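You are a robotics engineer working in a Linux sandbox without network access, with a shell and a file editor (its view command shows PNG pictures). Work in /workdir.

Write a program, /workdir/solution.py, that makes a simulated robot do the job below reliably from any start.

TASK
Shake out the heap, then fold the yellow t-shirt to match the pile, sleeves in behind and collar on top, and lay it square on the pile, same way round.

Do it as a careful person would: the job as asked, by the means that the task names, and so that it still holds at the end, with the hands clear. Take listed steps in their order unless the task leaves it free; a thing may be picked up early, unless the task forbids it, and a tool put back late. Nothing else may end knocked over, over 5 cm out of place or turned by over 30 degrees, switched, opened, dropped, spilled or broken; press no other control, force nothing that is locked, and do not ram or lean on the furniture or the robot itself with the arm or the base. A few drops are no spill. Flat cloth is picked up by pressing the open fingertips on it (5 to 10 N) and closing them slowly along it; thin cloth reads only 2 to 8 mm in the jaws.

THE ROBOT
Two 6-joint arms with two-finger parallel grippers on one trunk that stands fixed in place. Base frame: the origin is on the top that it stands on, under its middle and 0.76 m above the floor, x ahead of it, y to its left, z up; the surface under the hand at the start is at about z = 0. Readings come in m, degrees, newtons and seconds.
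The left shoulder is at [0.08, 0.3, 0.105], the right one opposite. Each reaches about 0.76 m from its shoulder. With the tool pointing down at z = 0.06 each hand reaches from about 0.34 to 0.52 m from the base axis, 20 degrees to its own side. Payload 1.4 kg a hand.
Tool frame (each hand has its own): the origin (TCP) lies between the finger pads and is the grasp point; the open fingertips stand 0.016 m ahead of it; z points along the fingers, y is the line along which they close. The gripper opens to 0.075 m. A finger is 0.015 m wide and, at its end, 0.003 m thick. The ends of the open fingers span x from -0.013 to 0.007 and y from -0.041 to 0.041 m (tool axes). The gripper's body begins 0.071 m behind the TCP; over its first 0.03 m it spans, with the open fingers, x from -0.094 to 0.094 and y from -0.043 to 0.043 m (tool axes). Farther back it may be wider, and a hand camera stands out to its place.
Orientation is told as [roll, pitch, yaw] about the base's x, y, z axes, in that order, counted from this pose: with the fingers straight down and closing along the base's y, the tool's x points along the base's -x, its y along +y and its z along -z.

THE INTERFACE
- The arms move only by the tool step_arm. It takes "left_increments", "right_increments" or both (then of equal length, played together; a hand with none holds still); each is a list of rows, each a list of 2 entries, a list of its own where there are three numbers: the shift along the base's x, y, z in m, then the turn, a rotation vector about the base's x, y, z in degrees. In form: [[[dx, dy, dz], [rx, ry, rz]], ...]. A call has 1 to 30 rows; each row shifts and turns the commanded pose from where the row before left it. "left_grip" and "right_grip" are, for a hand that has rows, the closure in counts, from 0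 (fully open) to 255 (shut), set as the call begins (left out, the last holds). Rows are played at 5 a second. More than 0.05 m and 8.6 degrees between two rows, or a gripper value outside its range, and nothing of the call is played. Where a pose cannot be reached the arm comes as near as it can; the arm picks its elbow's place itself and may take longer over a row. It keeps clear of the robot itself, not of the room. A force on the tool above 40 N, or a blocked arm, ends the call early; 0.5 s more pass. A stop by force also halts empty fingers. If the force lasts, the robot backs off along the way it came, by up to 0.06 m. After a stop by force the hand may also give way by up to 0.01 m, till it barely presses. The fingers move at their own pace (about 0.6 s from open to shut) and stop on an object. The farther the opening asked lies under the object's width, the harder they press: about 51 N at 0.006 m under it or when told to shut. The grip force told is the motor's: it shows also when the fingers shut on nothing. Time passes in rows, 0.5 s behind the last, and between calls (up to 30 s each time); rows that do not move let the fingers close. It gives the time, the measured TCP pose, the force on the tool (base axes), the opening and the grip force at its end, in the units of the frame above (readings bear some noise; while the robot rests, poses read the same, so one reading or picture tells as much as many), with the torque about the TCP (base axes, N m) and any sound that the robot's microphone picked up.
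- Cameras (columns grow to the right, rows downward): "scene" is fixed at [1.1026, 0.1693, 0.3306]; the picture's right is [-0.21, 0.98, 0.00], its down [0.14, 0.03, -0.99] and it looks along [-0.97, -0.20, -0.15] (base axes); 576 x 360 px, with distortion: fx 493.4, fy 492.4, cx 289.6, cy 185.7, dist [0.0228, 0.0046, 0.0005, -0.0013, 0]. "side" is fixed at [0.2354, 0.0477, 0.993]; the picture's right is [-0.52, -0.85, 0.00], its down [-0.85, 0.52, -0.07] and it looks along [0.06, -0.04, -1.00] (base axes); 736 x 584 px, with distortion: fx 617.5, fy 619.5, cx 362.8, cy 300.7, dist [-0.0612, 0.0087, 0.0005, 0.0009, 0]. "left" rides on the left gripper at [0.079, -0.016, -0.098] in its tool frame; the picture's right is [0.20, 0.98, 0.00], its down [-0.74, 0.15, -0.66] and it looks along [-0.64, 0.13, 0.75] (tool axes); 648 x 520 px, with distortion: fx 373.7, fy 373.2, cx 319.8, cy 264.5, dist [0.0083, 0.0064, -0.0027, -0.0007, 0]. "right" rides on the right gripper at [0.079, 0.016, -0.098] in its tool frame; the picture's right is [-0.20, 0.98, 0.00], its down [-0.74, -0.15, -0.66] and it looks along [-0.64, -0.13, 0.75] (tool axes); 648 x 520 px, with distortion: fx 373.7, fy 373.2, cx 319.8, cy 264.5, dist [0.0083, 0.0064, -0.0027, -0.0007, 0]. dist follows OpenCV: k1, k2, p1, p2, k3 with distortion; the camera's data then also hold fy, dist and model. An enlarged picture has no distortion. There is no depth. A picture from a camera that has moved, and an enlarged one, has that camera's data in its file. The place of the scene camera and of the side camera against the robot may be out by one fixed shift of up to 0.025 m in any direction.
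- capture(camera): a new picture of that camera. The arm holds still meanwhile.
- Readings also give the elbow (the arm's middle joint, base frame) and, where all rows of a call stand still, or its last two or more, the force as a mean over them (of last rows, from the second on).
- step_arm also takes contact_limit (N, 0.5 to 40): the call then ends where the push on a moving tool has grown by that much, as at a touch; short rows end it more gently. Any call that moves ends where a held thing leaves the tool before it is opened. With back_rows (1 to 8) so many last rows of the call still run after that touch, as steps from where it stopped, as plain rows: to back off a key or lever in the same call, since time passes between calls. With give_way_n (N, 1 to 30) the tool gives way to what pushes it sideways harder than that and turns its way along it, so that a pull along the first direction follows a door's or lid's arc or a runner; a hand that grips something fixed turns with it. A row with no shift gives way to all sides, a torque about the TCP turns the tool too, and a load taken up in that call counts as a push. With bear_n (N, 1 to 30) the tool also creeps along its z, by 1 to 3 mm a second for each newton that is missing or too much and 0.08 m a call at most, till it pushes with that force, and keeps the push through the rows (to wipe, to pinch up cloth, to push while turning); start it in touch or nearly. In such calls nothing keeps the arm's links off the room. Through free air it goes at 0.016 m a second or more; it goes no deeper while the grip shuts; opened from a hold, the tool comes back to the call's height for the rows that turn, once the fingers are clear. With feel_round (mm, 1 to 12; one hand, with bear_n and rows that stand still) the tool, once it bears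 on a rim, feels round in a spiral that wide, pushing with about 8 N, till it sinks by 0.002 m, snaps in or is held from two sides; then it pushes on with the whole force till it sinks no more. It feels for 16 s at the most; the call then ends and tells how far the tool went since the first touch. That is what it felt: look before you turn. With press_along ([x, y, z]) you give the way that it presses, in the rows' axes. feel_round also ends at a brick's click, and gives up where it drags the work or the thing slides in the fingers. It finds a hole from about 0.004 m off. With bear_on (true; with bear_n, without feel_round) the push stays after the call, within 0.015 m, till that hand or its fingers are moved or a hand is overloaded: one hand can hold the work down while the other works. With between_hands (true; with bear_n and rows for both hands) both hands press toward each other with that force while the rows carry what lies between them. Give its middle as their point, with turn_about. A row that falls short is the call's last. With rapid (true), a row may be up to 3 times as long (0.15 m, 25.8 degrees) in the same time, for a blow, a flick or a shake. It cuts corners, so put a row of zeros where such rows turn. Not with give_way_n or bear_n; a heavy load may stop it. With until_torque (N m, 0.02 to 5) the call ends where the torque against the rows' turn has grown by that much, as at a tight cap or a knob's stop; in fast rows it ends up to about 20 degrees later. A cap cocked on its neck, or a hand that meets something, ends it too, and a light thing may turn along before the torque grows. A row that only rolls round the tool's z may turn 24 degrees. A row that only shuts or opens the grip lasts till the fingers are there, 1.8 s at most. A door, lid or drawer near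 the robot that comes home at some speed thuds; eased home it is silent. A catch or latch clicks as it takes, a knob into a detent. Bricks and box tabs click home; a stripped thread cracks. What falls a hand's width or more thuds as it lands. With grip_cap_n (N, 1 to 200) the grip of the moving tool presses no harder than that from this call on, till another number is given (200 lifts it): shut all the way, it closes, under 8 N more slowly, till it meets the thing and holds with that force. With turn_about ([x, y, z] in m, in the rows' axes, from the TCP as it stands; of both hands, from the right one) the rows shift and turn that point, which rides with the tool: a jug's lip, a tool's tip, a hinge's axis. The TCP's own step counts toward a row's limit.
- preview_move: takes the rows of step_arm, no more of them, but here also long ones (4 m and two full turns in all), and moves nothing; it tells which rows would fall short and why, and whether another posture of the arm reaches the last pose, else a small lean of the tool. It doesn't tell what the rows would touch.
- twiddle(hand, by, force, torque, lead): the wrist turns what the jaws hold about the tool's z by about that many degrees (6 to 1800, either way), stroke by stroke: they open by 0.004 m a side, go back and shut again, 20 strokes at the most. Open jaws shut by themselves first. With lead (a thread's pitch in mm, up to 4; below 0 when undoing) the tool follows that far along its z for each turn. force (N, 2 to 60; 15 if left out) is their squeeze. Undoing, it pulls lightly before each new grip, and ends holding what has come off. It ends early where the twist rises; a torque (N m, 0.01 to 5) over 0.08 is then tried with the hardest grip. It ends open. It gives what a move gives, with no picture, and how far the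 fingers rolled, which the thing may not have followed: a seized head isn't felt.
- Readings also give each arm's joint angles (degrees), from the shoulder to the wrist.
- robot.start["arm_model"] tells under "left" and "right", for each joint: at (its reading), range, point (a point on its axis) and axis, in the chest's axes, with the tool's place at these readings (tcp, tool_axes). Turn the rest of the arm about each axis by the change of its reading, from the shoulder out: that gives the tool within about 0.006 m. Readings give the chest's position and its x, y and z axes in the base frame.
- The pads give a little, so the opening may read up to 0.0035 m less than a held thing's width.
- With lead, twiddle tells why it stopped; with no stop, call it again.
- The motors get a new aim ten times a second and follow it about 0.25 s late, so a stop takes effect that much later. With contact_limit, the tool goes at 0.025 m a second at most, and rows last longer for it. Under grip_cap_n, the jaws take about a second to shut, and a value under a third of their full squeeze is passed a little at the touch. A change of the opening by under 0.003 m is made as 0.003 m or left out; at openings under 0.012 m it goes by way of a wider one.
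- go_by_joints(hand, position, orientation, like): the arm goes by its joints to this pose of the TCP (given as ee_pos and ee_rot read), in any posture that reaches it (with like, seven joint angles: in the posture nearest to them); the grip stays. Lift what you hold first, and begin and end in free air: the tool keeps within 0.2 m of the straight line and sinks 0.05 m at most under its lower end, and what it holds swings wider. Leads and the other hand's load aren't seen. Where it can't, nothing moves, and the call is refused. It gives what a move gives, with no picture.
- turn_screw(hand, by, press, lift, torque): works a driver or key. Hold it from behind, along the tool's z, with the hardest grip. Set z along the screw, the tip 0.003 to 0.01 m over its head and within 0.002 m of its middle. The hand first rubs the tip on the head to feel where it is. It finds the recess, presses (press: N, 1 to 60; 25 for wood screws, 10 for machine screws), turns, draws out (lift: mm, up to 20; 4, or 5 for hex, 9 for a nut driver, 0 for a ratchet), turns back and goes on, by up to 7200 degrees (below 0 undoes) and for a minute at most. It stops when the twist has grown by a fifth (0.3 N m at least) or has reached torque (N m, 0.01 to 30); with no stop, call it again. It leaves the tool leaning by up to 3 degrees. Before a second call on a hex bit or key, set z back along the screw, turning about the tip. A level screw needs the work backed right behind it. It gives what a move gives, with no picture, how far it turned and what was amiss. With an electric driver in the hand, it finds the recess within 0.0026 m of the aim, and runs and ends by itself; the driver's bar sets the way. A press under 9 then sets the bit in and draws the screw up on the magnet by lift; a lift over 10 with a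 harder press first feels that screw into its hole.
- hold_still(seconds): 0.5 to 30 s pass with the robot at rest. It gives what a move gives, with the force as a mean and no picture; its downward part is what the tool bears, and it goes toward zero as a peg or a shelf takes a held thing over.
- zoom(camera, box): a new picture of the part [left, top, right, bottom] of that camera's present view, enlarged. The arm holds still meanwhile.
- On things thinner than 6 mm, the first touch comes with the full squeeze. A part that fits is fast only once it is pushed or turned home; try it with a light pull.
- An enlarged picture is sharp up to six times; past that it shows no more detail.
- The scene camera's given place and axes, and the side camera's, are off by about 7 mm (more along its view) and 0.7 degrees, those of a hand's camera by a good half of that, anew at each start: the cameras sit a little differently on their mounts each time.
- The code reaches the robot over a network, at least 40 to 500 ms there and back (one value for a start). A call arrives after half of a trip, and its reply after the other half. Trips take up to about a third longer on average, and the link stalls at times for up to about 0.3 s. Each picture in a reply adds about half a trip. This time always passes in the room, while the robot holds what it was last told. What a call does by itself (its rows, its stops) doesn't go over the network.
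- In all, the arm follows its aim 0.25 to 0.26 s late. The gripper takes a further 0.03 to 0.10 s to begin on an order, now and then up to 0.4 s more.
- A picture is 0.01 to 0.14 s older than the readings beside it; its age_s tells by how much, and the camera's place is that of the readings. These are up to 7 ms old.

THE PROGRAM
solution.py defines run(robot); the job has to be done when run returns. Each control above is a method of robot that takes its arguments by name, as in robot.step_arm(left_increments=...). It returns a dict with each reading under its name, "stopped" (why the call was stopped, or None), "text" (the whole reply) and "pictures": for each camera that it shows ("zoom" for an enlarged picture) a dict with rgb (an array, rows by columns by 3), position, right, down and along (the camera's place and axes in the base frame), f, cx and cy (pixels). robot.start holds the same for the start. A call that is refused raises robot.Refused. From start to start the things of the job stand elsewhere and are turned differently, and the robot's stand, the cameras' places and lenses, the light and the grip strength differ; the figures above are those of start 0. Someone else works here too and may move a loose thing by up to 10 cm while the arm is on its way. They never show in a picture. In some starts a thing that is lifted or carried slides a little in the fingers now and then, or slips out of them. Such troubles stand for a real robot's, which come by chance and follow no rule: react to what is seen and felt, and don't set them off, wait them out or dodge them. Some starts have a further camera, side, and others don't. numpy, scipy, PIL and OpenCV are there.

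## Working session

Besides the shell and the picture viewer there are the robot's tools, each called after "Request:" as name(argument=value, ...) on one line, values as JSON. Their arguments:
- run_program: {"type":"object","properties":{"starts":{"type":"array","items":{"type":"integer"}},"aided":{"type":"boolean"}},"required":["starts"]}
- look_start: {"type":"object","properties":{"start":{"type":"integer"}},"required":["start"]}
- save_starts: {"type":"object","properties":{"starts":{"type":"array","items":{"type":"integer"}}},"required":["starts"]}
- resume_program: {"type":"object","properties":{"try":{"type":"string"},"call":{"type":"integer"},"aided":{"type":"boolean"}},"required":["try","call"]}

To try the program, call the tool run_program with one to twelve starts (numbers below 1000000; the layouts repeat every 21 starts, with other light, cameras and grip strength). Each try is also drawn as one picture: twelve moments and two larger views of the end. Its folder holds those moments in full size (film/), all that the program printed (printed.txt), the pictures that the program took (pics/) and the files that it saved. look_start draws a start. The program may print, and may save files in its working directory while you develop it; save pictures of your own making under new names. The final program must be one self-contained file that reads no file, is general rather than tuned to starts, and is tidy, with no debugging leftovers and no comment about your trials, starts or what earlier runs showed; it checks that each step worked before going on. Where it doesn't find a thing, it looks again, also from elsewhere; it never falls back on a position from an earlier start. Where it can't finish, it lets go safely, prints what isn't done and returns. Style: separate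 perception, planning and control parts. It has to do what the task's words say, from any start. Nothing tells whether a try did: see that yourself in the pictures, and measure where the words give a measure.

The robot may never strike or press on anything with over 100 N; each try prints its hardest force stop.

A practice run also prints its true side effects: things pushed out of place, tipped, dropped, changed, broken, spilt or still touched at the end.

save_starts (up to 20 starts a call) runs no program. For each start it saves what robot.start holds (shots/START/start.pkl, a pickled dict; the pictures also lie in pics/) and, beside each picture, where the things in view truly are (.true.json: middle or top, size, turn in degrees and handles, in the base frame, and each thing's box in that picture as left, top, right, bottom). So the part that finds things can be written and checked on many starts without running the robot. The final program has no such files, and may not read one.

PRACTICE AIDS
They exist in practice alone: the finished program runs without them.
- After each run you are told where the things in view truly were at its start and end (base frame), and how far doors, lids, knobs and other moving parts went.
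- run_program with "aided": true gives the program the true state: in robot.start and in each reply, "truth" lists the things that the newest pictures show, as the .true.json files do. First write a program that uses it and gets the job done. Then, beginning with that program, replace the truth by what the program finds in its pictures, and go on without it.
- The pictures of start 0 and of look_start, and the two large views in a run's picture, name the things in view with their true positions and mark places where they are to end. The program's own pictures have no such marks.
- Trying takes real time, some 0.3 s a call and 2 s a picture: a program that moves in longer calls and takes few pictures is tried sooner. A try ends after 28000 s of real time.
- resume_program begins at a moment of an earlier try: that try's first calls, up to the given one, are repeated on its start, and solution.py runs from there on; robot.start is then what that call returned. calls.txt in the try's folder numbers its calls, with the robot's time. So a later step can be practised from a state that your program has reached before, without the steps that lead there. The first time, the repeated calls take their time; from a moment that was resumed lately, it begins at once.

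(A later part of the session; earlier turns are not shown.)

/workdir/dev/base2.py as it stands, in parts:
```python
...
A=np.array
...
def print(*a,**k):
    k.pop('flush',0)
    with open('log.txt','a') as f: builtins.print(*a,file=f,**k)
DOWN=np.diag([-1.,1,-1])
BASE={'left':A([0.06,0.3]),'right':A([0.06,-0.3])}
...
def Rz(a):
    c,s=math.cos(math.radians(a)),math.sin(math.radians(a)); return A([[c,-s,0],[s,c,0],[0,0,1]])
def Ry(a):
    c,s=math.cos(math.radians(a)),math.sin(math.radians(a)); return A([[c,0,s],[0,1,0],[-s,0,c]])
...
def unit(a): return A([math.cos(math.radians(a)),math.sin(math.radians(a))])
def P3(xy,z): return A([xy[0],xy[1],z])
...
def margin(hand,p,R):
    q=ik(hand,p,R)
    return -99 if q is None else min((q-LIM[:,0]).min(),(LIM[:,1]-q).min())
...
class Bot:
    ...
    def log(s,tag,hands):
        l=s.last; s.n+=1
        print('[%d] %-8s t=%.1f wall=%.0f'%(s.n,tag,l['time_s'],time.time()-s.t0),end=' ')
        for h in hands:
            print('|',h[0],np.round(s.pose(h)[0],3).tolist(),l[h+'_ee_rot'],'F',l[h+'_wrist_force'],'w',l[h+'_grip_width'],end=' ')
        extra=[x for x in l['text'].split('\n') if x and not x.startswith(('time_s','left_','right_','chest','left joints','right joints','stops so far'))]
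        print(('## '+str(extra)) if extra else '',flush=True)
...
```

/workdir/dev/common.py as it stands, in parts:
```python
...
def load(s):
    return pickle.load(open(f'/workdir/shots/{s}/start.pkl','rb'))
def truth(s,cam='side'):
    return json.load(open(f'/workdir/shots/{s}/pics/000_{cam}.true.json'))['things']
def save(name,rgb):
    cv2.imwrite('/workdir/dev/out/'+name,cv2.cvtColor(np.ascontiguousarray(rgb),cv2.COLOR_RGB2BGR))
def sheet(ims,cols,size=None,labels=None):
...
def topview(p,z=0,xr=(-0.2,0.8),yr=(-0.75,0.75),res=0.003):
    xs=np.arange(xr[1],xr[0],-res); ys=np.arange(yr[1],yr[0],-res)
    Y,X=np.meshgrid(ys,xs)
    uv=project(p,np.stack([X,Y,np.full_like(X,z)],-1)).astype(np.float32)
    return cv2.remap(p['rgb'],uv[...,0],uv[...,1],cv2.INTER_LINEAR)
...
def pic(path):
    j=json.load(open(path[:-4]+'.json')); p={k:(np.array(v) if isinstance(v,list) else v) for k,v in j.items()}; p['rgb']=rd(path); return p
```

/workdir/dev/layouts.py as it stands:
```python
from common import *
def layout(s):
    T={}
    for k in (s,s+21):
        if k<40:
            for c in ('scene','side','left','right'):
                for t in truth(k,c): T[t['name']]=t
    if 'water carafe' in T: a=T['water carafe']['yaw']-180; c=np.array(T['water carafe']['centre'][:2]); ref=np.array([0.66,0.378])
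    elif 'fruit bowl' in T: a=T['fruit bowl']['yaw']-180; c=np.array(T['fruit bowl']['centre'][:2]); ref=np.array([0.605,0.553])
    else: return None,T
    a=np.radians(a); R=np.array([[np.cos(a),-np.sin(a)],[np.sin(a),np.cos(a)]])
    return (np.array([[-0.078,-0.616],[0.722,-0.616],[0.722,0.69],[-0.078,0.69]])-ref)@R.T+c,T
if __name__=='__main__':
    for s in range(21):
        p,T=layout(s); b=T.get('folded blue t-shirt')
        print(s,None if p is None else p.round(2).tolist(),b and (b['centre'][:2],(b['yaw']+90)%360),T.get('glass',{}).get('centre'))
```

Request:
run_program(starts=[2,4,9,0,1,13,14,8,17,11], aided=true)

```text
start 2: the program ran to its end; ended at 16 s after 63 calls; force stops 0; side effects: none; picture: runs/007_start2/film.png
truly, at the start (base frame, m): yellow t-shirt middle [0.205, 0.066, 0.033], its own corners (two of the hem, then the upper outer ends) [[0.131, 0.049, 0.002], [0.182, 0.064, 0.001], [0.257, -0.027, 0.001], [0.139, 0.129, 0.001]], the middle of its top edge [0.284, 0.045, 0.003], 19% lying open; folded blue t-shirt middle [0.339, 0.272, 0.031], turned -100.0 degrees; folded green t-shirt middle [0.336, 0.259, 0.01], turned -102.0 degrees; glass middle [0.635, 0.228, 0.045], turned -174.0 degrees; water carafe middle [0.66, 0.378, 0.105], turned 180.0 degrees; orange middle [0.57, 0.563, 0.038], turned -177.0 degrees; fruit bowl middle [0.605, 0.553, 0.036], turned -180.0 degrees; apple middle [0.642, 0.554, 0.037], turned -179.0 degrees
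truly, at the end (base frame, m): yellow t-shirt middle [0.205, 0.066, 0.033], its own corners (two of the hem, then the upper outer ends) [[0.131, 0.049, 0.002], [0.182, 0.064, 0.001], [0.257, -0.027, 0.001], [0.139, 0.129, 0.001]], the middle of its top edge [0.284, 0.045, 0.003], 19% lying open; folded blue t-shirt middle [0.339, 0.272, 0.031], turned -100.0 degrees; folded green t-shirt middle [0.336, 0.259, 0.01], turned -102.0 degrees; glass middle [0.635, 0.228, 0.045], turned -174.0 degrees

start 4: the program ran to its end; ended at 10 s after 80 calls; force stops 0; side effects: none; picture: runs/007_start4/film.png
truly, at the start (base frame, m): yellow t-shirt middle [0.204, 0.036, 0.033], its own corners (two of the hem, then the upper outer ends) [[0.127, 0.039, 0.002], [0.181, 0.04, 0.001], [0.229, -0.067, 0.001], [0.157, 0.115, 0.001]], the middle of its top edge [0.274, -0.005, 0.003], 19% lying open; folded blue t-shirt middle [0.324, 0.264, 0.031], turned -67.0 degrees; folded green t-shirt middle [0.326, 0.256, 0.01], turned -70.0 degrees; glass middle [0.616, 0.263, 0.045], turned -170.0 degrees; water carafe middle [0.66, 0.378, 0.105], turned 180.0 degrees; orange middle [0.57, 0.563, 0.038], turned -177.0 degrees; fruit bowl middle [0.605, 0.553, 0.036], turned -180.0 degrees; apple middle [0.642, 0.554, 0.037], turned -179.0 degrees
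truly, at the end (base frame, m): yellow t-shirt middle [0.204, 0.036, 0.033], its own corners (two of the hem, then the upper outer ends) [[0.127, 0.039, 0.002], [0.181, 0.04, 0.001], [0.229, -0.067, 0.001], [0.157, 0.115, 0.001]], the middle of its top edge [0.274, -0.005, 0.003], 19% lying open; folded blue t-shirt middle [0.324, 0.264, 0.031], turned -67.0 degrees; folded green t-shirt middle [0.326, 0.256, 0.01], turned -70.0 degrees; glass middle [0.616, 0.263, 0.045], turned -170.0 degrees

start 9: the program ran to its end; ended at 10 s after 10 calls; force stops 0; side effects: none; picture: runs/007_start9/film.png
truly, at the start (base frame, m): yellow t-shirt middle [0.233, 0.053, 0.033], its own corners (two of the hem, then the upper outer ends) [[0.158, 0.07, 0.002], [0.211, 0.061, 0.001], [0.239, -0.053, 0.001], [0.201, 0.138, 0.001]], the middle of its top edge [0.294, 0.0, 0.003], 19% lying open; folded blue t-shirt middle [0.35, 0.301, 0.031], turned -72.0 degrees; folded green t-shirt middle [0.352, 0.296, 0.01], turned -74.0 degrees; glass middle [0.648, 0.258, 0.045], turned -163.0 degrees; water carafe middle [0.66, 0.378, 0.105], turned 180.0 degrees; orange middle [0.57, 0.563, 0.038], turned -177.0 degrees; fruit bowl middle [0.605, 0.553, 0.036], turned -180.0 degrees; apple middle [0.642, 0.554, 0.037], turned -179.0 degrees
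truly, at the end (base frame, m): yellow t-shirt middle [0.233, 0.053, 0.033], its own corners (two of the hem, then the upper outer ends) [[0.158, 0.07, 0.002], [0.211, 0.061, 0.001], [0.239, -0.053, 0.001], [0.201, 0.138, 0.001]], the middle of its top edge [0.294, 0.0, 0.003], 19% lying open; folded blue t-shirt middle [0.35, 0.301, 0.031], turned -72.0 degrees; folded green t-shirt middle [0.352, 0.296, 0.01], turned -74.0 degrees

start 0: the program ran to its end; ended at 12 s after 10 calls; force stops 0; side effects: none; picture: runs/007_start0/film.png
truly, at the start (base frame, m): yellow t-shirt middle [0.313, 0.003, 0.033], its own corners (two of the hem, then the upper outer ends) [[0.352, 0.069, 0.002], [0.328, 0.021, 0.001], [0.21, 0.028, 0.001], [0.405, 0.008, 0.001]], the middle of its top edge [0.245, -0.041, 0.003], 19% lying open; folded blue t-shirt middle [0.313, -0.337, 0.031], turned 136.0 degrees; folded green t-shirt middle [0.307, -0.33, 0.01], turned 133.0 degrees; orange middle [0.349, -0.659, 0.038], turned 48.0 degrees; glass middle [0.074, -0.478, 0.045], turned 34.0 degrees; water carafe middle [0.154, -0.593, 0.105], turned 45.0 degrees; fruit bowl middle [0.317, -0.677, 0.036], turned 45.0 degrees; apple middle [0.291, -0.704, 0.037], turned 46.0 degrees
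truly, at the end (base frame, m): yellow t-shirt middle [0.313, 0.003, 0.033], its own corners (two of the hem, then the upper outer ends) [[0.352, 0.069, 0.002], [0.328, 0.021, 0.001], [0.21, 0.028, 0.001], [0.405, 0.008, 0.001]], the middle of its top edge [0.245, -0.041, 0.003], 19% lying open; folded blue t-shirt middle [0.313, -0.337, 0.031], turned 136.0 degrees; folded green t-shirt middle [0.307, -0.33, 0.01], turned 133.0 degrees; glass middle [0.074, -0.478, 0.045], turned 34.0 degrees; water carafe middle [0.154, -0.593, 0.105], turned 45.0 degrees; orange middle [0.349, -0.659, 0.038], turned 48.0 degrees; fruit bowl middle [0.317, -0.677, 0.036], turned 45.0 degrees; apple middle [0.291, -0.704, 0.037], turned 46.0 degrees

start 1: the program ran to its end; ended at 7 s after 10 calls; force stops 0; side effects: none; picture: runs/007_start1/film.png
truly, at the start (base frame, m): yellow t-shirt middle [0.291, -0.066, 0.033], its own corners (two of the hem, then the upper outer ends) [[0.31, 0.008, 0.002], [0.3, -0.045, 0.001], [0.185, -0.07, 0.001], [0.378, -0.036, 0.001]], the middle of its top edge [0.237, -0.127, 0.003], 19% lying open; folded blue t-shirt middle [0.344, -0.373, 0.031], turned 142.0 degrees; folded green t-shirt middle [0.339, -0.371, 0.01], turned 139.0 degrees; glass middle [0.082, -0.536, 0.045], turned 69.0 degrees
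truly, at the end (base frame, m): yellow t-shirt middle [0.291, -0.066, 0.033], its own corners (two of the hem, then the upper outer ends) [[0.31, 0.008, 0.002], [0.3, -0.045, 0.001], [0.185, -0.07, 0.001], [0.378, -0.036, 0.001]], the middle of its top edge [0.237, -0.127, 0.003], 19% lying open; folded blue t-shirt middle [0.344, -0.373, 0.031], turned 142.0 degrees; folded green t-shirt middle [0.339, -0.371, 0.01], turned 139.0 degrees; glass middle [0.082, -0.536, 0.045], turned 69.0 degrees

start 13: the program ran to its end; ended at 10 s after 10 calls; force stops 0; side effects: none; picture: runs/007_start13/film.png
truly, at the start (base frame, m): yellow t-shirt middle [0.249, 0.01, 0.033], its own corners (two of the hem, then the upper outer ends) [[0.268, 0.084, 0.002], [0.257, 0.031, 0.001], [0.143, 0.006, 0.001], [0.335, 0.04, 0.001]], the middle of its top edge [0.194, -0.051, 0.003], 19% lying open; folded blue t-shirt middle [0.309, -0.342, 0.031], turned 131.0 degrees; folded green t-shirt middle [0.302, -0.332, 0.01], turned 129.0 degrees; orange middle [0.278, -0.659, 0.038], turned 48.0 degrees; glass middle [0.016, -0.448, 0.045], turned 72.0 degrees; fruit bowl middle [0.246, -0.677, 0.036], turned 45.0 degrees; water carafe middle [0.083, -0.593, 0.105], turned 45.0 degrees
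truly, at the end (base frame, m): yellow t-shirt middle [0.249, 0.01, 0.033], its own corners (two of the hem, then the upper outer ends) [[0.268, 0.084, 0.002], [0.257, 0.031, 0.001], [0.143, 0.006, 0.001], [0.335, 0.04, 0.001]], the middle of its top edge [0.194, -0.051, 0.003], 19% lying open; folded blue t-shirt middle [0.309, -0.342, 0.031], turned 131.0 degrees; folded green t-shirt middle [0.302, -0.332, 0.01], turned 129.0 degrees; glass middle [0.016, -0.448, 0.045], turned 72.0 degrees; water carafe middle [0.083, -0.593, 0.105], turned 45.0 degrees; orange middle [0.278, -0.659, 0.038], turned 48.0 degrees; fruit bowl middle [0.246, -0.677, 0.036], turned 45.0 degrees; apple middle [0.221, -0.704, 0.037], turned 46.0 degrees

start 14: the program ran to its end; ended at 8 s after 10 calls; force stops 0; side effects: none; picture: runs/007_start14/film.png
truly, at the start (base frame, m): yellow t-shirt middle [0.453, 0.13, 0.033], its own corners (two of the hem, then the upper outer ends) [[0.42, 0.199, 0.002], [0.446, 0.152, 0.001], [0.374, 0.059, 0.001], [0.5, 0.209, 0.001]], the middle of its top edge [0.45, 0.049, 0.003], 19% lying open; glass middle [0.645, -0.332, 0.045], turned 103.0 degrees; water carafe middle [0.778, -0.36, 0.105], turned 90.0 degrees
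truly, at the end (base frame, m): yellow t-shirt middle [0.453, 0.13, 0.033], its own corners (two of the hem, then the upper outer ends) [[0.42, 0.199, 0.002], [0.446, 0.152, 0.001], [0.374, 0.059, 0.001], [0.5, 0.209, 0.001]], the middle of its top edge [0.45, 0.049, 0.003], 19% lying open

start 8: the program ran to its end; ended at 8 s after 10 calls; force stops 0; side effects: none; picture: runs/007_start8/film.png
truly, at the start (base frame, m): yellow t-shirt middle [0.425, 0.108, 0.033], its own corners (two of the hem, then the upper outer ends) [[0.418, 0.184, 0.002], [0.426, 0.131, 0.001], [0.327, 0.068, 0.001], [0.497, 0.165, 0.001]], the middle of its top edge [0.395, 0.032, 0.003], 19% lying open; glass middle [0.66, -0.348, 0.045], turned 90.0 degrees; water carafe middle [0.778, -0.36, 0.105], turned 90.0 degrees; folded blue t-shirt middle [0.713, -0.03, 0.031], turned 169.0 degrees; folded green t-shirt middle [0.701, -0.027, 0.01], turned 166.0 degrees
truly, at the end (base frame, m): yellow t-shirt middle [0.425, 0.108, 0.033], its own corners (two of the hem, then the upper outer ends) [[0.418, 0.184, 0.002], [0.426, 0.131, 0.001], [0.327, 0.068, 0.001], [0.497, 0.165, 0.001]], the middle of its top edge [0.395, 0.032, 0.003], 19% lying open

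start 17: the program ran to its end; ended at 8 s after 10 calls; force stops 0; side effects: none; picture: runs/007_start17/film.png
truly, at the start (base frame, m): yellow t-shirt middle [0.336, 0.003, 0.033], its own corners (two of the hem, then the upper outer ends) [[0.365, 0.073, 0.002], [0.347, 0.023, 0.001], [0.23, 0.013, 0.001], [0.426, 0.02, 0.001]], the middle of its top edge [0.274, -0.05, 0.003], 19% lying open; folded blue t-shirt middle [0.359, -0.322, 0.031], turned 149.0 degrees; folded green t-shirt middle [0.356, -0.322, 0.01], turned 146.0 degrees; glass middle [0.164, -0.49, 0.045], turned 48.0 degrees
truly, at the end (base frame, m): yellow t-shirt middle [0.336, 0.003, 0.033], its own corners (two of the hem, then the upper outer ends) [[0.365, 0.073, 0.002], [0.347, 0.023, 0.001], [0.23, 0.013, 0.001], [0.426, 0.02, 0.001]], the middle of its top edge [0.274, -0.05, 0.003], 19% lying open; folded blue t-shirt middle [0.359, -0.322, 0.031], turned 149.0 degrees; folded green t-shirt middle [0.356, -0.322, 0.01], turned 146.0 degrees; glass middle [0.164, -0.49, 0.045], turned 48.0 degrees; water carafe middle [0.225, -0.593, 0.105], turned 45.0 degrees; orange middle [0.419, -0.659, 0.038], turned 48.0 degrees; fruit bowl middle [0.387, -0.677, 0.036], turned 45.0 degrees

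start 11: the program ran to its end; ended at 10 s after 10 calls; force stops 0; side effects: none; picture: runs/007_start11/film.png
truly, at the start (base frame, m): yellow t-shirt middle [0.292, 0.046, 0.033], its own corners (two of the hem, then the upper outer ends) [[0.321, 0.117, 0.002], [0.303, 0.066, 0.001], [0.186, 0.058, 0.001], [0.382, 0.063, 0.001]], the middle of its top edge [0.229, -0.006, 0.003], 19% lying open; folded blue t-shirt middle [0.325, -0.281, 0.031], turned 149.0 degrees; folded green t-shirt middle [0.322, -0.281, 0.01], turned 146.0 degrees; orange middle [0.349, -0.659, 0.038], turned 48.0 degrees; water carafe middle [0.154, -0.593, 0.105], turned 45.0 degrees; fruit bowl middle [0.317, -0.677, 0.036], turned 45.0 degrees; glass middle [0.058, -0.492, 0.045], turned 71.0 degrees; apple middle [0.291, -0.704, 0.037], turned 46.0 degrees
truly, at the end (base frame, m): yellow t-shirt middle [0.292, 0.046, 0.033], its own corners (two of the hem, then the upper outer ends) [[0.321, 0.117, 0.002], [0.303, 0.066, 0.001], [0.186, 0.058, 0.001], [0.382, 0.063, 0.001]], the middle of its top edge [0.229, -0.006, 0.003], 19% lying open; folded blue t-shirt middle [0.325, -0.281, 0.031], turned 149.0 degrees; folded green t-shirt middle [0.322, -0.281, 0.01], turned 146.0 degrees; glass middle [0.058, -0.492, 0.045], turned 71.0 degrees; water carafe middle [0.154, -0.593, 0.105], turned 45.0 degrees; orange middle [0.349, -0.659, 0.038], turned 48.0 degrees; fruit bowl middle [0.317, -0.677, 0.036], turned 45.0 degrees; apple middle [0.291, -0.704, 0.037], turned 46.0 degrees
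```

```bash
cd /workdir/dev; grep -E "^ONE" ../runs/007_start4/log.txt | sed -n '1p;4p' | cut -c1-900; grep -E "^TWO" ../runs/007_start2/log.txt | sed -n '2p' | cut -c1-900; grep joints ../runs/007_start9/log.txt | cut -c1-300; ls ../runs/007_start9/pics | grep png | tr '\n' ' '
python3 - <<'E'
from common import *
import glob
ims=[];lab=[]
for s in (9,1,14):
    for f in sorted(glob.glob(f'../runs/007_start{s}/pics/*.png'))[4:7]:
        p=pic(f); ims.append(topview(p,0,(-0.05,0.9),(-0.6,0.6),0.003)); lab.append(f'{s} '+f.split('/')[-1])
    ims.append(pic(sorted(glob.glob(f'../runs/007_start{s}/pics/*.png'))[4])['rgb']); lab.append('raw')
save('lk.png',sheet(ims,4,labels=lab))
E
```

```text
ONE h0 t0 y-0.2 :: right hand would fall short: row 10, 11, 12, 13 (row 10: the arm would meet the robot's body; short by 0.006 m and 0.0 degrees; no clear posture reaches the last pose from here) ['stopped', 'text', 'right hand would fall short', 'truth', 'pictures']
ONE h0 t0 y-0.05 :: right hand would fall short: row 12, 13 (row 12: the arm would meet the robot's body; short by 0.011 m and 0.0 degrees; no clear posture reaches the last pose from here) ['stopped', 'text', 'right hand would fall short', 'truth', 'pictures']
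TWO x0.15 h0 t15 :: every row is in reach ['stopped', 'text', 'every row is in reach', 'truth', 'pictures']
[1] joints   t=2.8 wall=4 | l [0.355, 0.296, 0.338] [-7.9, 55.5, 130.5] F [0.6, -3.6, -4.1] w 0.0 | r [0.356, -0.296, 0.339] [7.4, 55.6, -130.6] F [0.5, 0.3, 0.2] w 0.0 
[5] joints   t=5.8 wall=13 | l [0.347, 0.3, 0.266] [-13.3, 26.0, 125.6] F [-1.4, -1.2, -0.2] w 0.0 | r [0.347, -0.302, 0.267] [14.5, 26.0, -125.3] F [-1.7, -1.6, -2.1] w 0.0 
[8] joints   t=9.1 wall=22 | l [0.227, 0.299, 0.169] [-0.9, -12.7, -0.3] F [-0.7, 2.0, 0.6] w 0.0 | r [0.226, -0.298, 0.167] [0.1, -12.8, -0.2] F [2.0, -0.7, 1.9] w 0.0 
000_left.png 000_right.png 000_scene.png 000_side.png 002_left.png 003_right.png 004_side.png 007_left.png 008_right.png 010_left.png 011_right.png 
```

View /workdir/dev/out/lk.png

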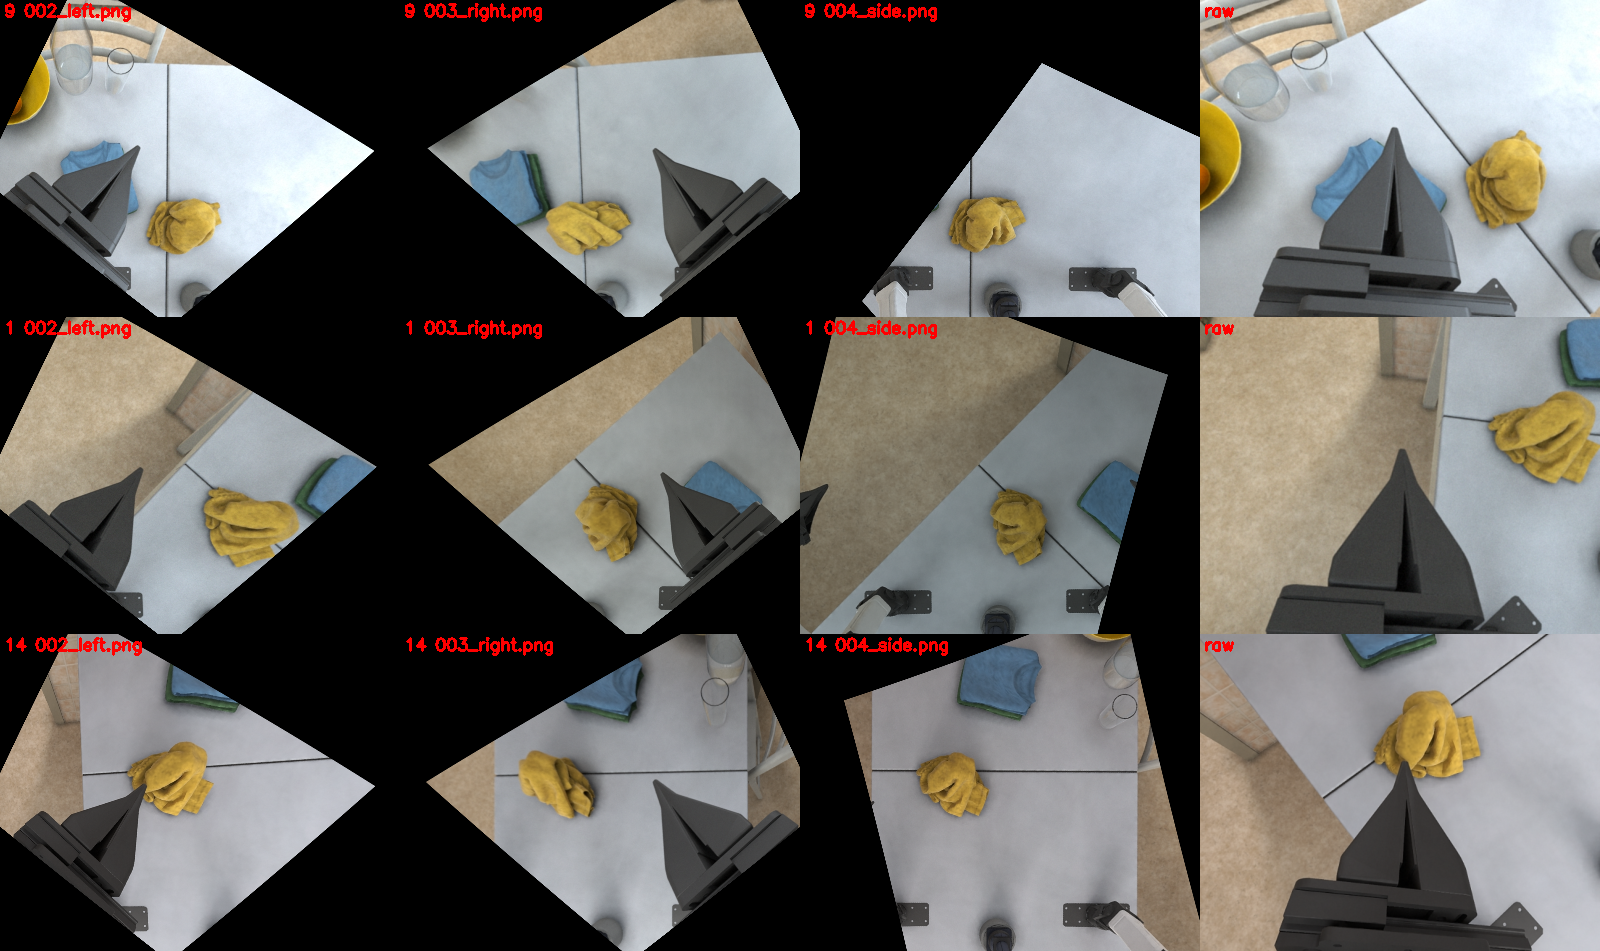

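```bash
cd /workdir/dev; python3 - <<'E'
import re,collections
T=collections.OrderedDict()
for l in open('../runs/007_start4/log.txt'):
    m=re.match(r'ONE (h\S+ t\S+) y(\S+) :: (.*)',l)
    if not m: continue
    r=re.search(r'short: row ([\d, ]+) \(row \d+: (.*?);',m[3])
    if r:
        rows=[int(v) for v in r[1].split(',')]; first=[v for v in rows if v>1]
        x=0.28-0.02*(first[0]-2)+0.02 if first else 0.06
        why='B' if 'body' in r[2] else 'J' if 'joint' in r[2] else r[2][:10]
    else: x=0.06; why=''
    T.setdefault(m[1],[]).append('%5.2f%s'%(x,why or ' '))
print('min x, right hand; y=-0.2..0.1')
for k,v in T.items(): print('%10s'%k,*v)
T=collections.OrderedDict()
for l in open('../runs/007_start2/log.txt'):
    m=re.match(r'TWO (x\S+) (\S+ t\S+) :: (.*)',l)
    if not m: continue
    r=re.findall(r'short: row ([\d, ]+) \(row \d+: (.*?);',m[3])
    if r:
        f=min((int(a.split(',')[0]),b) for a,b in r); s='%.2f%s'%(0.36-0.02*(f[0]-2),'O' if 'other' in f[1] else 'B' if 'body' in f[1] else 'J')
    else: s='ok  '
    T.setdefault(m[2],[]).append(m[1]+':'+s)
for k,v in T.items(): print('%10s'%k,*v)
E
```

```text
min x, right hand; y=-0.2..0.1
     h0 t0  0.14B  0.12B  0.06   0.10B  0.12B  0.08J  0.30J
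   h0 t-20  0.12B  0.10B  0.06   0.06   0.06   0.06J  0.30J
    h0 t20  0.16B  0.14B  0.06   0.16B  0.18B  0.08J  0.06J
    h90 t0  0.16B  0.14B  0.10B  0.10B  0.12B  0.10J  0.30J
   h90 t20  0.16B  0.16B  0.12B  0.10B  0.10B  0.10J  0.06J
  h90 t-20  0.14B  0.10B  0.12B  0.12B  0.10B  0.30J  0.30J
   h180 t0  0.30J  0.30J  0.30J  0.30J  0.30J  0.14B  0.30J
  h180 t20  0.30J  0.30J  0.30J  0.30J  0.30J  0.30J  0.30J
    h45 t0  0.20B  0.06   0.06   0.10B  0.10B  0.10J  0.30J
   h135 t0  0.18B  0.12B  0.08B  0.14B  0.14B  0.10J  0.30J
     h0 t0 x0.15:0.20O x0.2:ok   x0.25:0.18O x0.3:ok   x0.4:0.16O x0.5:0.30J x0.55:0.38J
    h0 t15 x0.15:ok   x0.2:0.20O x0.25:ok   x0.3:0.18O x0.4:0.16O x0.5:ok   x0.55:0.18J
    h0 t30 x0.15:ok   x0.2:ok   x0.25:0.20O x0.3:ok   x0.4:ok   x0.5:ok   x0.55:0.14O
    h45 t0 x0.15:0.26O x0.2:ok   x0.25:0.24O x0.3:ok   x0.4:0.22O x0.5:0.28J x0.55:0.38J
    h90 t0 x0.15:ok   x0.2:0.28O x0.25:ok   x0.3:0.26O x0.4:ok   x0.5:0.18J x0.55:0.38J
   h90 t20 x0.15:0.38B x0.2:ok   x0.25:0.14O x0.3:ok   x0.4:0.12O x0.5:0.10O x0.55:0.24J
   h-45 t0 x0.15:ok   x0.2:0.14O x0.25:ok   x0.3:0.12O x0.4:0.10O x0.5:0.16J x0.55:0.38J
  z0.3 t40 x0.4:0.16J x0.55:0.38J
 z0.45 t70 x0.4:0.20J x0.55:0.38J
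```

```bash
cd /workdir/dev; python3 - <<'E'
from common import *
import glob,json
ims=[];lab=[]
for s,c in ((9,'002_left'),(1,'003_right'),(14,'003_right'),(0,'002_left')):
    T=json.load(open(f'../runs/007_start{s}/truth.json'))['yellow t-shirt']; cx,cy=T['centre'][:2]
    for f in (c,'004_side'):
        p=pic(f'../runs/007_start{s}/pics/{f}.png'); t=topview(p,0,(cx-0.17,cx+0.17),(cy-0.17,cy+0.17),0.00085).copy()
        q=T['own_corners'][2]; cv2.circle(t,(int((cy+0.17-q[1])/0.00085),int((cx+0.17-q[0])/0.00085)),4,(255,0,0),-1)
        ims.append(t); lab.append(f'{s} {f}')
save('lk.png',sheet(ims,4,labels=lab))
# flat shirt
ims=[]
for s,n in ((2,'035'),(10,'036'),(9,'037')):
    p=pic(f'../runs/006_start{s}/pics/{int(n)+1:03d}_zoom.png'); t=topview(p,0.003,(0.14,0.66),(-0.36,0.19),0.001).copy()
    for x in np.arange(0.15,0.66,0.05):
        for y in np.arange(-0.35,0.19,0.05): cv2.circle(t,(int((0.19-y)/0.001),int((0.66-x)/0.001)),1,(255,0,0),-1)
    ims.append(t)
save('flat.png',np.hstack(ims))
E
```

```text
Traceback (most recent call last):
  File "<stdin>", line 14, in <module>
  File "/workdir/dev/common.py", line 34, in pic
    j=json.load(open(path[:-4]+'.json')); p={k:(np.array(v) if isinstance(v,list) else v) for k,v in j.items()}; p['rgb']=rd(path); return p
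                ~~~~^^^^^^^^^^^^^^^^^^^
FileNotFoundError: [Errno 2] No such file or directory: '../runs/006_start9/pics/038_zoom.json'
```

View /workdir/dev/out/lk.png

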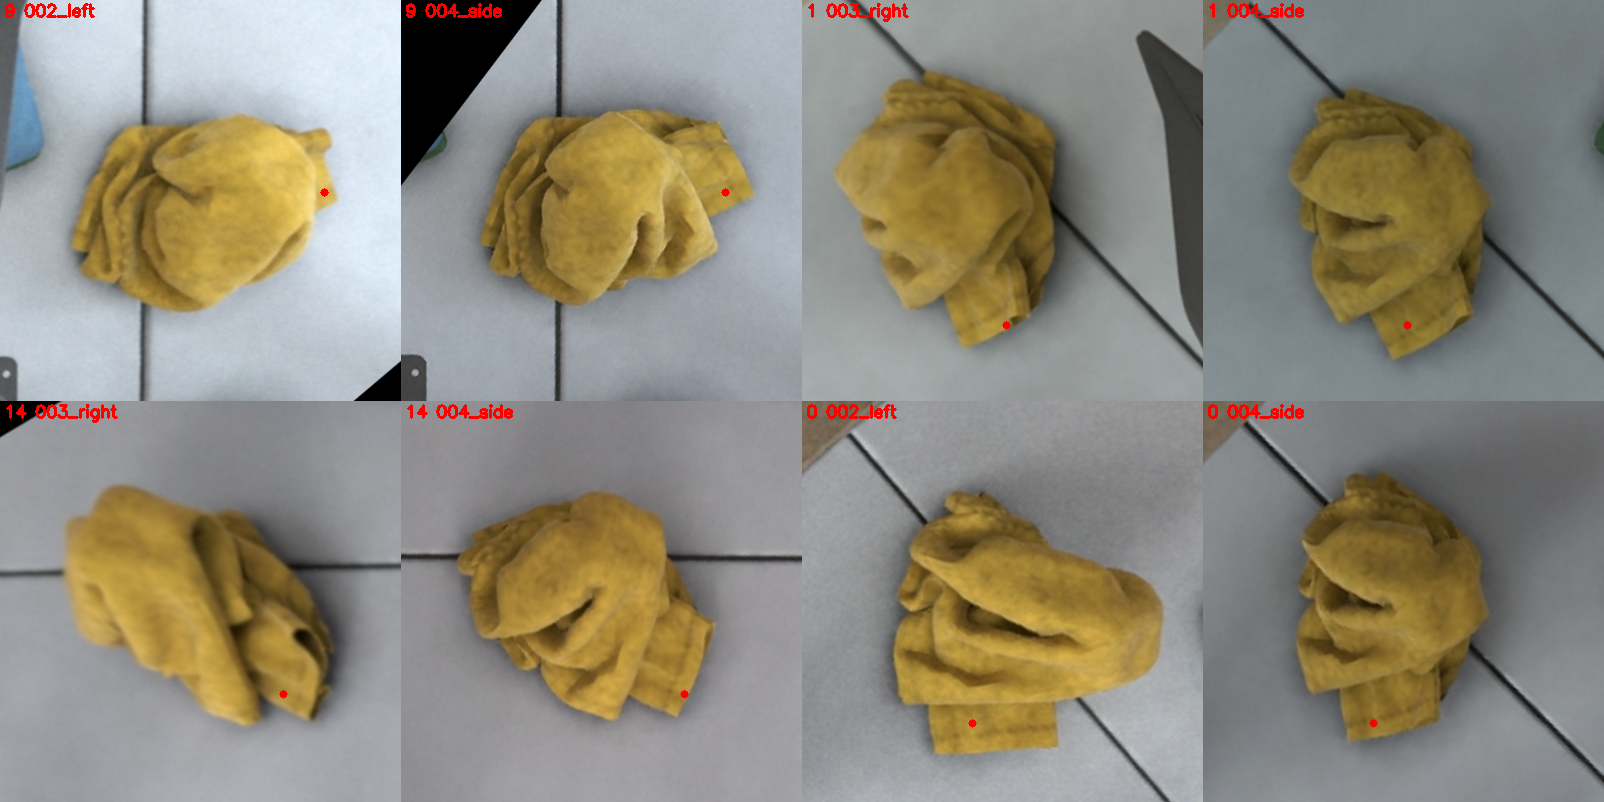

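View /workdir/dev/out/flat.png

```text
The path /workdir/dev/out/flat.png does not exist. Please provide a valid path.
```

```bash
cd /workdir/dev; python3 - <<'E'
from common import *
import glob,json
ims=[]
for s in (2,10,9):
    p=pic(sorted(glob.glob(f'../runs/006_start{s}/pics/*_zoom.png'))[0]); t=topview(p,0.003,(0.14,0.66),(-0.36,0.19),0.001).copy()
    for x in np.arange(0.15,0.66,0.05):
        for y in np.arange(-0.35,0.19,0.05): cv2.circle(t,(int((0.19-y)/0.001),int((0.66-x)/0.001)),1,(255,0,0),-1)
    ims.append(t)
save('flat.png',np.hstack(ims))
E
grep -E "TRUTH" ../runs/006_start10/log.txt | sed -n '2p;4p' | cut -c1-330;  grep -E "TRUTH" ../runs/006_start9/log.txt | sed -n '2p;4p' | cut -c1-330
```

```text
   TRUTH H [[0.542, -0.009, 0.009], [0.475, -0.287, 0.002]] S [[0.224, -0.295, 0.014], [0.214, 0.117, 0.005]] neck [0.212, -0.089, 0.002] c [0.327, -0.108, 0.01] top 0.048 open 0.72 corners [[0.48, -0.292, 0.009], [0.546, 0.0, 0.015], [0.217, 0.133, 0.011], [0.211, -0.301, 0.011]]
   TRUTH H [[0.267, 0.047, 0.02], [0.237, -0.222, 0.022]] S [[0.484, -0.292, 0.009], [0.529, 0.095, 0.013]] neck [0.571, -0.156, 0.005] c [0.387, -0.117, 0.006] top 0.039 open 0.81 corners [[0.488, -0.302, 0.006], [0.521, 0.106, 0.003], [0.23, 0.056, 0.01], [0.194, -0.239, 0.018]]
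   TRUTH H [[0.531, 0.026, 0.002], [0.483, -0.279, 0.002]] S [[0.233, -0.303, 0.007], [0.193, 0.13, 0.015]] neck [0.193, -0.09, 0.002] c [0.319, -0.105, 0.008] top 0.047 open 0.74 corners [[0.489, -0.279, 0.01], [0.531, 0.026, 0.002], [0.194, 0.137, 0.01], [0.231, -0.316, 0.008]]
   TRUTH H [[0.226, 0.068, 0.015], [0.231, -0.227, 0.018]] S [[0.486, -0.29, 0.007], [0.477, 0.162, 0.007]] neck [0.567, -0.081, 0.002] c [0.377, -0.081, 0.005] top 0.029 open 0.85 corners [[0.203, -0.233, 0.01], [0.488, -0.296, 0.003], [0.469, 0.169, 0.005], [0.186, 0.058, 0.007]]
```

View /workdir/dev/out/flat.png

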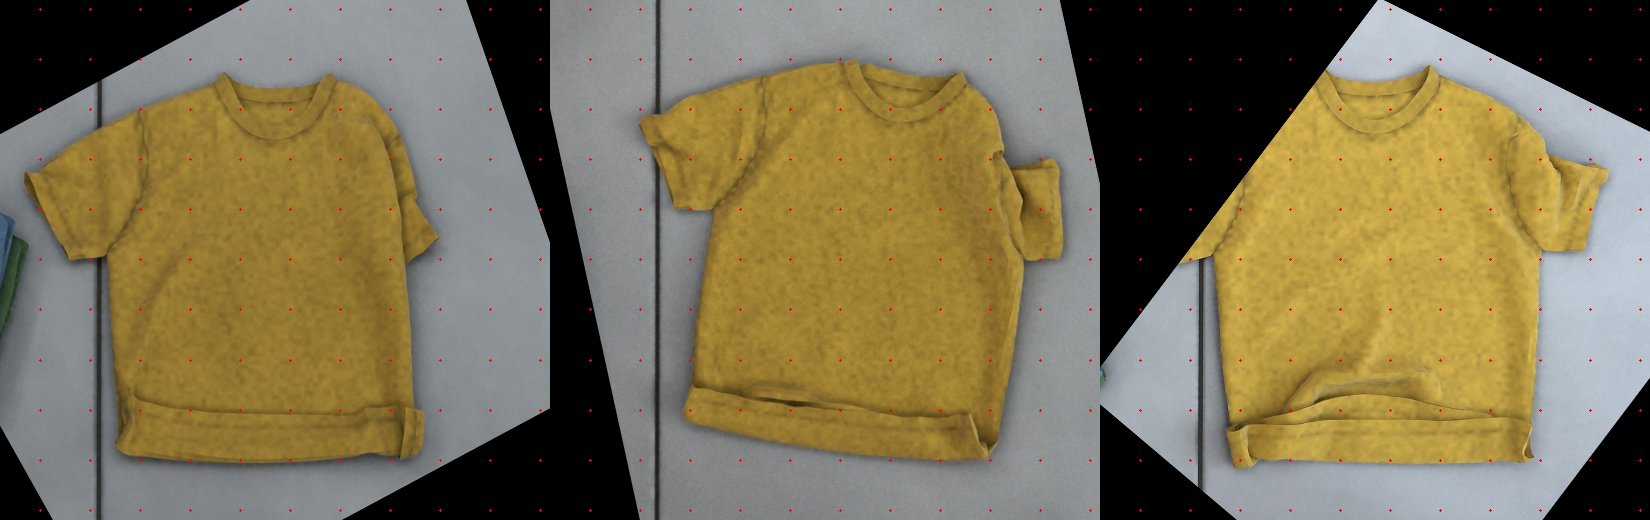

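```bash
cd /workdir/runs; for s in 2 4 5 6 9 10 15 19; do echo -n "006:$s "; grep -m1 "grasp pose" 006_start$s/log.txt | cut -c15-; grep -E "^\[(4|5)\]" 006_start$s/log.txt | cut -c1-125; done; for s in 2 4 5 6 19 0 17 20; do echo -n "005:$s "; grep -h -E "shut" 005_start$s/log.txt 005_start$s/printed.txt 2>/dev/null | head -1 | cut -c1-125; done; grep -E "^\[" 006_start9/log.txt | cut -c1-32 | awk '{printf "%s %s %s; ", $1,$2,$3}'
```

```text
006:2 right [ 0.261 -0.02   0.   ] heading 141 tilt 0 (closing 51)
[4] shut     t=10.0 wall=76 | r [0.266, -0.013, 0.004] [-2.0, -0.1, 141.8] F [-0.1, 1.2, 7.9] w 0.0044 
[5] lift     t=15.5 wall=145 | r [0.323, 0.095, 0.51] [-14.3, -88.6, 73.0] F [-1.5, -1.1, -0.5] w 0.0041 
006:4 right [ 0.235 -0.061  0.   ] heading 126 tilt 0 (closing 36)
[4] shut     t=12.9 wall=100 | r [0.242, -0.052, 0.003] [-2.9, -0.6, 126.1] F [1.0, 2.3, 8.8] w 0.0036 
[5] lift     t=18.3 wall=166 | r [0.321, 0.092, 0.511] [-0.4, -88.2, 59.3] F [-0.6, 0.9, 2.8] w 0.003 
006:5 right [ 0.272 -0.049  0.   ] heading 133 tilt 0 (closing 43)
[4] shut     t=10.3 wall=80 | r [0.277, -0.041, 0.004] [-2.3, -0.1, 133.3] F [-0.3, 0.7, 8.5] w 0.0043 
[5] lift     t=15.8 wall=149 | r [0.322, 0.094, 0.509] [-36.7, -88.5, 95.1] F [0.0, -2.5, -4.7] w 0.0041 
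006:6 right [ 0.275 -0.008  0.   ] heading -23 tilt 0 (closing 67)
[4] shut     t=8.6 wall=67 | r [0.276, -0.003, 0.005] [1.9, 0.2, -23.0] F [1.8, 0.4, 6.6] w 0.0043 
[5] lift     t=14.1 wall=135 | r [0.33, 0.094, 0.507] [31.3, -88.8, 22.4] F [1.8, 2.2, 4.4] w 0.0041 
006:9 right [ 0.246 -0.048  0.   ] heading 115 tilt 0 (closing 25)
[4] shut     t=10.1 wall=73 | r [0.252, -0.043, 0.004] [-2.3, -0.5, 115.5] F [0.4, 1.2, 8.2] w 0.0046 
[5] lift     t=15.7 wall=157 | r [0.323, 0.096, 0.51] [-13.0, -88.3, 71.4] F [-2.3, -4.0, -8.2] w 0.0043 
006:10 right [ 0.231 -0.006  0.   ] heading 149 tilt 0 (closing 59)
[4] shut     t=10.1 wall=72 | r [0.235, 0.001, 0.005] [-1.8, 0.4, 148.8] F [0.0, -0.3, 7.9] w 0.0042 
[5] lift     t=15.9 wall=150 | r [0.324, 0.096, 0.511] [-43.7, -88.7, 101.7] F [0.2, 1.0, 3.0] w 0.0042 
006:15 right [ 0.282 -0.064  0.   ] heading -37 tilt 0 (closing 53)
[4] shut     t=7.6 wall=51 | r [0.286, -0.057, 0.003] [2.0, 0.0, -37.2] F [0.6, -0.4, 8.0] w 0.0042 
[5] lift     t=13.4 wall=122 | r [0.327, 0.093, 0.511] [21.4, -88.9, 32.1] F [-0.9, -2.8, -2.4] w 0.0041 
006:19 right [ 0.279 -0.044  0.   ] heading 138 tilt 0 (closing 48)
[4] shut     t=10.2 wall=74 | r [0.283, -0.038, 0.002] [-1.4, 0.5, 138.6] F [-0.7, 0.5, 8.2] w 0.0044 
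[5] lift     t=15.6 wall=142 | r [0.325, 0.099, 0.509] [-33.4, -88.7, 91.2] F [-2.9, -4.1, -9.2] w 0.0042 
005:2 [4] shut     t=10.6 wall=90  | r [0.266, -0.014, 0.003] [-1.8, 0.2, 141.5] F [-0.9, -0.2, 8.1] w 0.0044 
005:4 [4] shut     t=13.2 wall=145  | r [0.241, -0.055, 0.003] [-2.2, -0.3, 126.0] F [0.3, 0.7, 8.6] w 0.003 
005:5 [4] shut     t=10.5 wall=94  | r [0.278, -0.042, 0.004] [-2.4, 0.3, 133.6] F [0.4, 0.3, 7.7] w 0.0043 
005:6 [4] shut     t=9.0 wall=88  | r [0.275, -0.002, 0.005] [2.2, 0.0, -22.8] F [-1.7, -4.0, 7.7] w 0.0043 
005:19 [4] shut     t=10.6 wall=90  | r [0.284, -0.038, 0.002] [-1.6, 0.6, 138.6] F [-0.9, 0.3, 8.0] w 0.0044 
005:0 [4] shut     t=8.7 wall=69  | l [0.214, 0.017, 0.004] [-1.1, 0.0, 8.6] F [0.7, -0.6, 8.8] w 0.0036 
005:17 [4] shut     t=8.4 wall=93  | l [0.234, 0.002, 0.005] [-0.9, 0.5, 16.9] F [0.8, 1.0, 8.1] w 0.0042 
005:20 [4] shut     t=9.2 wall=83  | l [0.147, -0.003, 0.007] [-1.1, 0.1, -15.3] F [-0.1, 1.4, 9.9] w 0.0039 
[1] go t=4.4; [2] over t=5.8; [3] bear t=7.4; [4] shut t=10.1; [5] lift t=15.7; [6] lay t=20.7; [8] go t=25.7; [9] over t=27.2; [10] bear t=28.8; [11] shut t=31.1; [12] lift2 t=35.5; [13] shake t=37.3; [14] lay2 t=41.5; [15] open t=43.4; [17] go t=46.9; [18] over t=48.4; [19] bear t=50.0; [20] shut t=55.0; [21] lift3 t=59.1; [22] shake t=60.7; [24] lay3 t=66.8; [25] open t=68.6; [26] go t=71.5; [29] go t=75.2; [30] over t=76.4; [31] bear t=78.0; [32] shut t=84.1; [33] fold t=86.6; [34] open t=88.4; [35] go t=91.5; [38] go t=95.2; [39] over t=96.3; [40] bear t=98.1; [41] shut t=100.1; [42] fold t=102.5; [43] open t=104.4; [44] go t=107.0; [47] go t=111.0; [48] over t=112.5; [49] bear t=114.2; [50] shut t=120.4; [51] fold t=123.7; [52] open t=125.5; [53] go t=129.3; [56] go t=133.4; [57] over t=134.6; [58] bear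 t=136.2; [59] shut t=137.9; [60] fold t=140.2; [61] open t=142.1; [62] go t=145.3; [65] go t=151.5; [66] over t=152.5; [67] bear t=154.2; [68] shut t=155.8; [69] fold t=156.8; [70] open t=158.0; [71] go t=163.1; [74] go t=168.7; [75] over t=170.1; [76] bear t=171.8; [77] shut t=174.8; [78] lift4 t=177.3; [80] carry t=181.8; [82] lay4 t=185.1; [83] open t=186.6; [84] go t=191.4; 
```

```bash
cd /workdir/dev; cat > tr0.py <<'E'
exec(open('base2.py').read()); print=builtins.print
from layouts import layout
def orient(cd,side,a,b):
    # a>0: fingers point toward the collar end
    return Rz(cd)@Ry(-a)@Rz(90)@Ry(-b)@Rz(-90)@Rz(90*side)@DOWN
for s in range(21):
    tp,T=layout(s); p=T.get('folded blue t-shirt')
    if not p: continue
    c=A(p['centre'][:2]); cd=p['yaw']+90; u=unit(cd)
    for h in (('left',) if c[1]>0 else ('right',) if c[1]<-0.1 else ('left','right')):
      for side in (1,-1):
        out=[]
        for d,z in ((0.125,0.285),(0.06,0.21),(0.0,0.15),(-0.06,0.10),(-0.10,0.06)):
            q=P3(c+d*u,z); best=None
            for a in range(-90,91,5):
                for b in range(-80,81,5):
                    cost=abs(a)*(1 if a>0 else 1.3)+3*abs(b)
                    if best and cost>=best[0]: continue
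                    if margin(h,q,orient(cd,side,a,b))>=3: best=(cost,a,b)
            out.append('%4d/%3d'%best[1:] if best else '   none ')
        print('%2d'%s,h[0],c,'%4.0f'%cd,'%2d'%side,*out,'r_end %.2f'%np.linalg.norm(q[:2]-BASE[h]))
E
python3 tr0.py
```

```text
 0 r [ 0.313 -0.337]  226  1    0/ 35   -5/ 15    0/  0    0/  0    0/  0 r_end 0.32
 0 r [ 0.313 -0.337]  226 -1    none   -40/ 70   25/ 30   20/ 15   20/  5 r_end 0.32
 1 r [ 0.344 -0.373]  232  1    0/ 35    0/ 15   -5/  0    0/  0    0/  0 r_end 0.35
 1 r [ 0.344 -0.373]  232 -1   90/ 45  -85/ 40    none     none    45/ 25 r_end 0.35
 2 l [0.339 0.272]  -10  1   30/  0   15/  0    0/  0    0/  0    0/  0 r_end 0.18
 2 l [0.339 0.272]  -10 -1   30/  0   15/  0    0/  0    0/  0    0/  0 r_end 0.18
 3 r [ 0.418 -0.363]  211  1  -50/ 10  -25/  0  -10/  0   -5/  0    0/  0 r_end 0.44
 3 r [ 0.418 -0.363]  211 -1  -90/ 15  -90/  0   10/ 25   10/ 10    0/ 10 r_end 0.44
 4 l [0.324 0.264]   23  1   30/  0   15/  0    0/  0   -5/ -5  -25/  0 r_end 0.19
 4 l [0.324 0.264]   23 -1   35/  0   20/  0    0/  0    0/  0    0/  0 r_end 0.19
 5 l [0.299 0.301]   20  1   30/  0   15/  0    5/  0    0/  0    0/  0 r_end 0.15
 5 l [0.299 0.301]   20 -1   30/  0   15/  0    0/  0    0/  0    0/  0 r_end 0.15
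 6 l [0.307 0.287]    2  1   30/  0   15/  0    0/  0    0/  0    0/  0 r_end 0.15
 6 l [0.307 0.287]    2 -1   30/  0   15/  0    0/  0    0/  0    0/  0 r_end 0.15
 7 r [ 0.342 -0.329]  218  1  -20/ 30  -35/  0   -5/  0    0/  0    0/  0 r_end 0.36
 7 r [ 0.342 -0.329]  218 -1    0/ 60    0/ 40   10/ 20    5/ 10   10/  0 r_end 0.36
 8 l [ 0.713 -0.03 ]  259  1    none    90/ 55    0/ 75    0/ 65    0/ 60 r_end 0.71
 8 l [ 0.713 -0.03 ]  259 -1    none    90/ 30   80/ 25   90/ 20   85/ 25 r_end 0.71
 8 r [ 0.713 -0.03 ]  259  1  -90/ 20  -85/ 20  -90/ 20  -80/ 30  -75/ 40 r_end 0.77
 8 r [ 0.713 -0.03 ]  259 -1  -90/  0  -85/  0  -85/  0  -85/  5  -80/ 15 r_end 0.77
 9 l [0.35  0.301]   18  1   30/  0   15/  0    0/  0    0/  0    0/  0 r_end 0.20
 9 l [0.35  0.301]   18 -1   35/  0   15/  0    5/  0    0/  0    0/  0 r_end 0.20
10 l [0.356 0.271]   10  1   30/  0   15/  0    0/  0    0/  0    0/  0 r_end 0.20
10 l [0.356 0.271]   10 -1   35/  0   15/  0    5/  0    0/  0    0/  0 r_end 0.20
11 r [ 0.325 -0.281]  239  1    0/ 35   -5/ 15   -5/  0    0/  0    0/  0 r_end 0.33
11 r [ 0.325 -0.281]  239 -1    none   -85/ 35   30/ 35   25/ 15   20/ 10 r_end 0.33
12 r [ 0.325 -0.364]  256  1   30/ 20    0/ 15    0/  5    0/  0    0/  0 r_end 0.29
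12 r [ 0.325 -0.364]  256 -1   90/ 20   85/ 40    none     none    65/ 25 r_end 0.29
13 r [ 0.309 -0.342]  221  1  -10/ 35  -20/ 10    0/  0    0/  0    0/  0 r_end 0.33
13 r [ 0.309 -0.342]  221 -1    none    10/ 45   15/ 25   15/ 10   20/  0 r_end 0.33
15 l [0.319 0.272]  -15  1   30/  0   15/  0    0/  0    0/  0    0/  0 r_end 0.16
15 l [0.319 0.272]  -15 -1   30/  0   15/  0    0/  0    0/  0    0/  0 r_end 0.16
16 r [ 0.427 -0.306]  245  1  -10/ 30  -10/ 15   -5/  5   -5/  0    0/  0 r_end 0.42
16 r [ 0.427 -0.306]  245 -1   85/ 45  -90/ 25  -90/ 10  -85/  5  -85/  0 r_end 0.42
17 r [ 0.359 -0.322]  239  1    0/ 35   -5/ 15   -5/  0    0/  0    0/  0 r_end 0.36
17 r [ 0.359 -0.322]  239 -1   90/ 50  -90/ 30    none    70/ 55  -85/  0 r_end 0.36
18 r [ 0.426 -0.307]  216  1  -55/  5  -25/  0  -10/  0   -5/  0   -5/  0 r_end 0.45
18 r [ 0.426 -0.307]  216 -1  -90/ 10    5/ 30    5/ 15    5/  5    0/  0 r_end 0.45
19 l [0.338 0.268]   -5  1   30/  0   15/  0    0/  0    0/  0    0/  0 r_end 0.18
19 l [0.338 0.268]   -5 -1   30/  0   15/  0    0/  0    0/  0    0/  0 r_end 0.18
20 r [ 0.325 -0.264]  224  1  -20/ 35  -30/  0   -5/  0    0/  0    0/  0 r_end 0.35
20 r [ 0.325 -0.264]  224 -1    none   -10/ 20    0/ 10    0/  0    0/  0 r_end 0.35
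```

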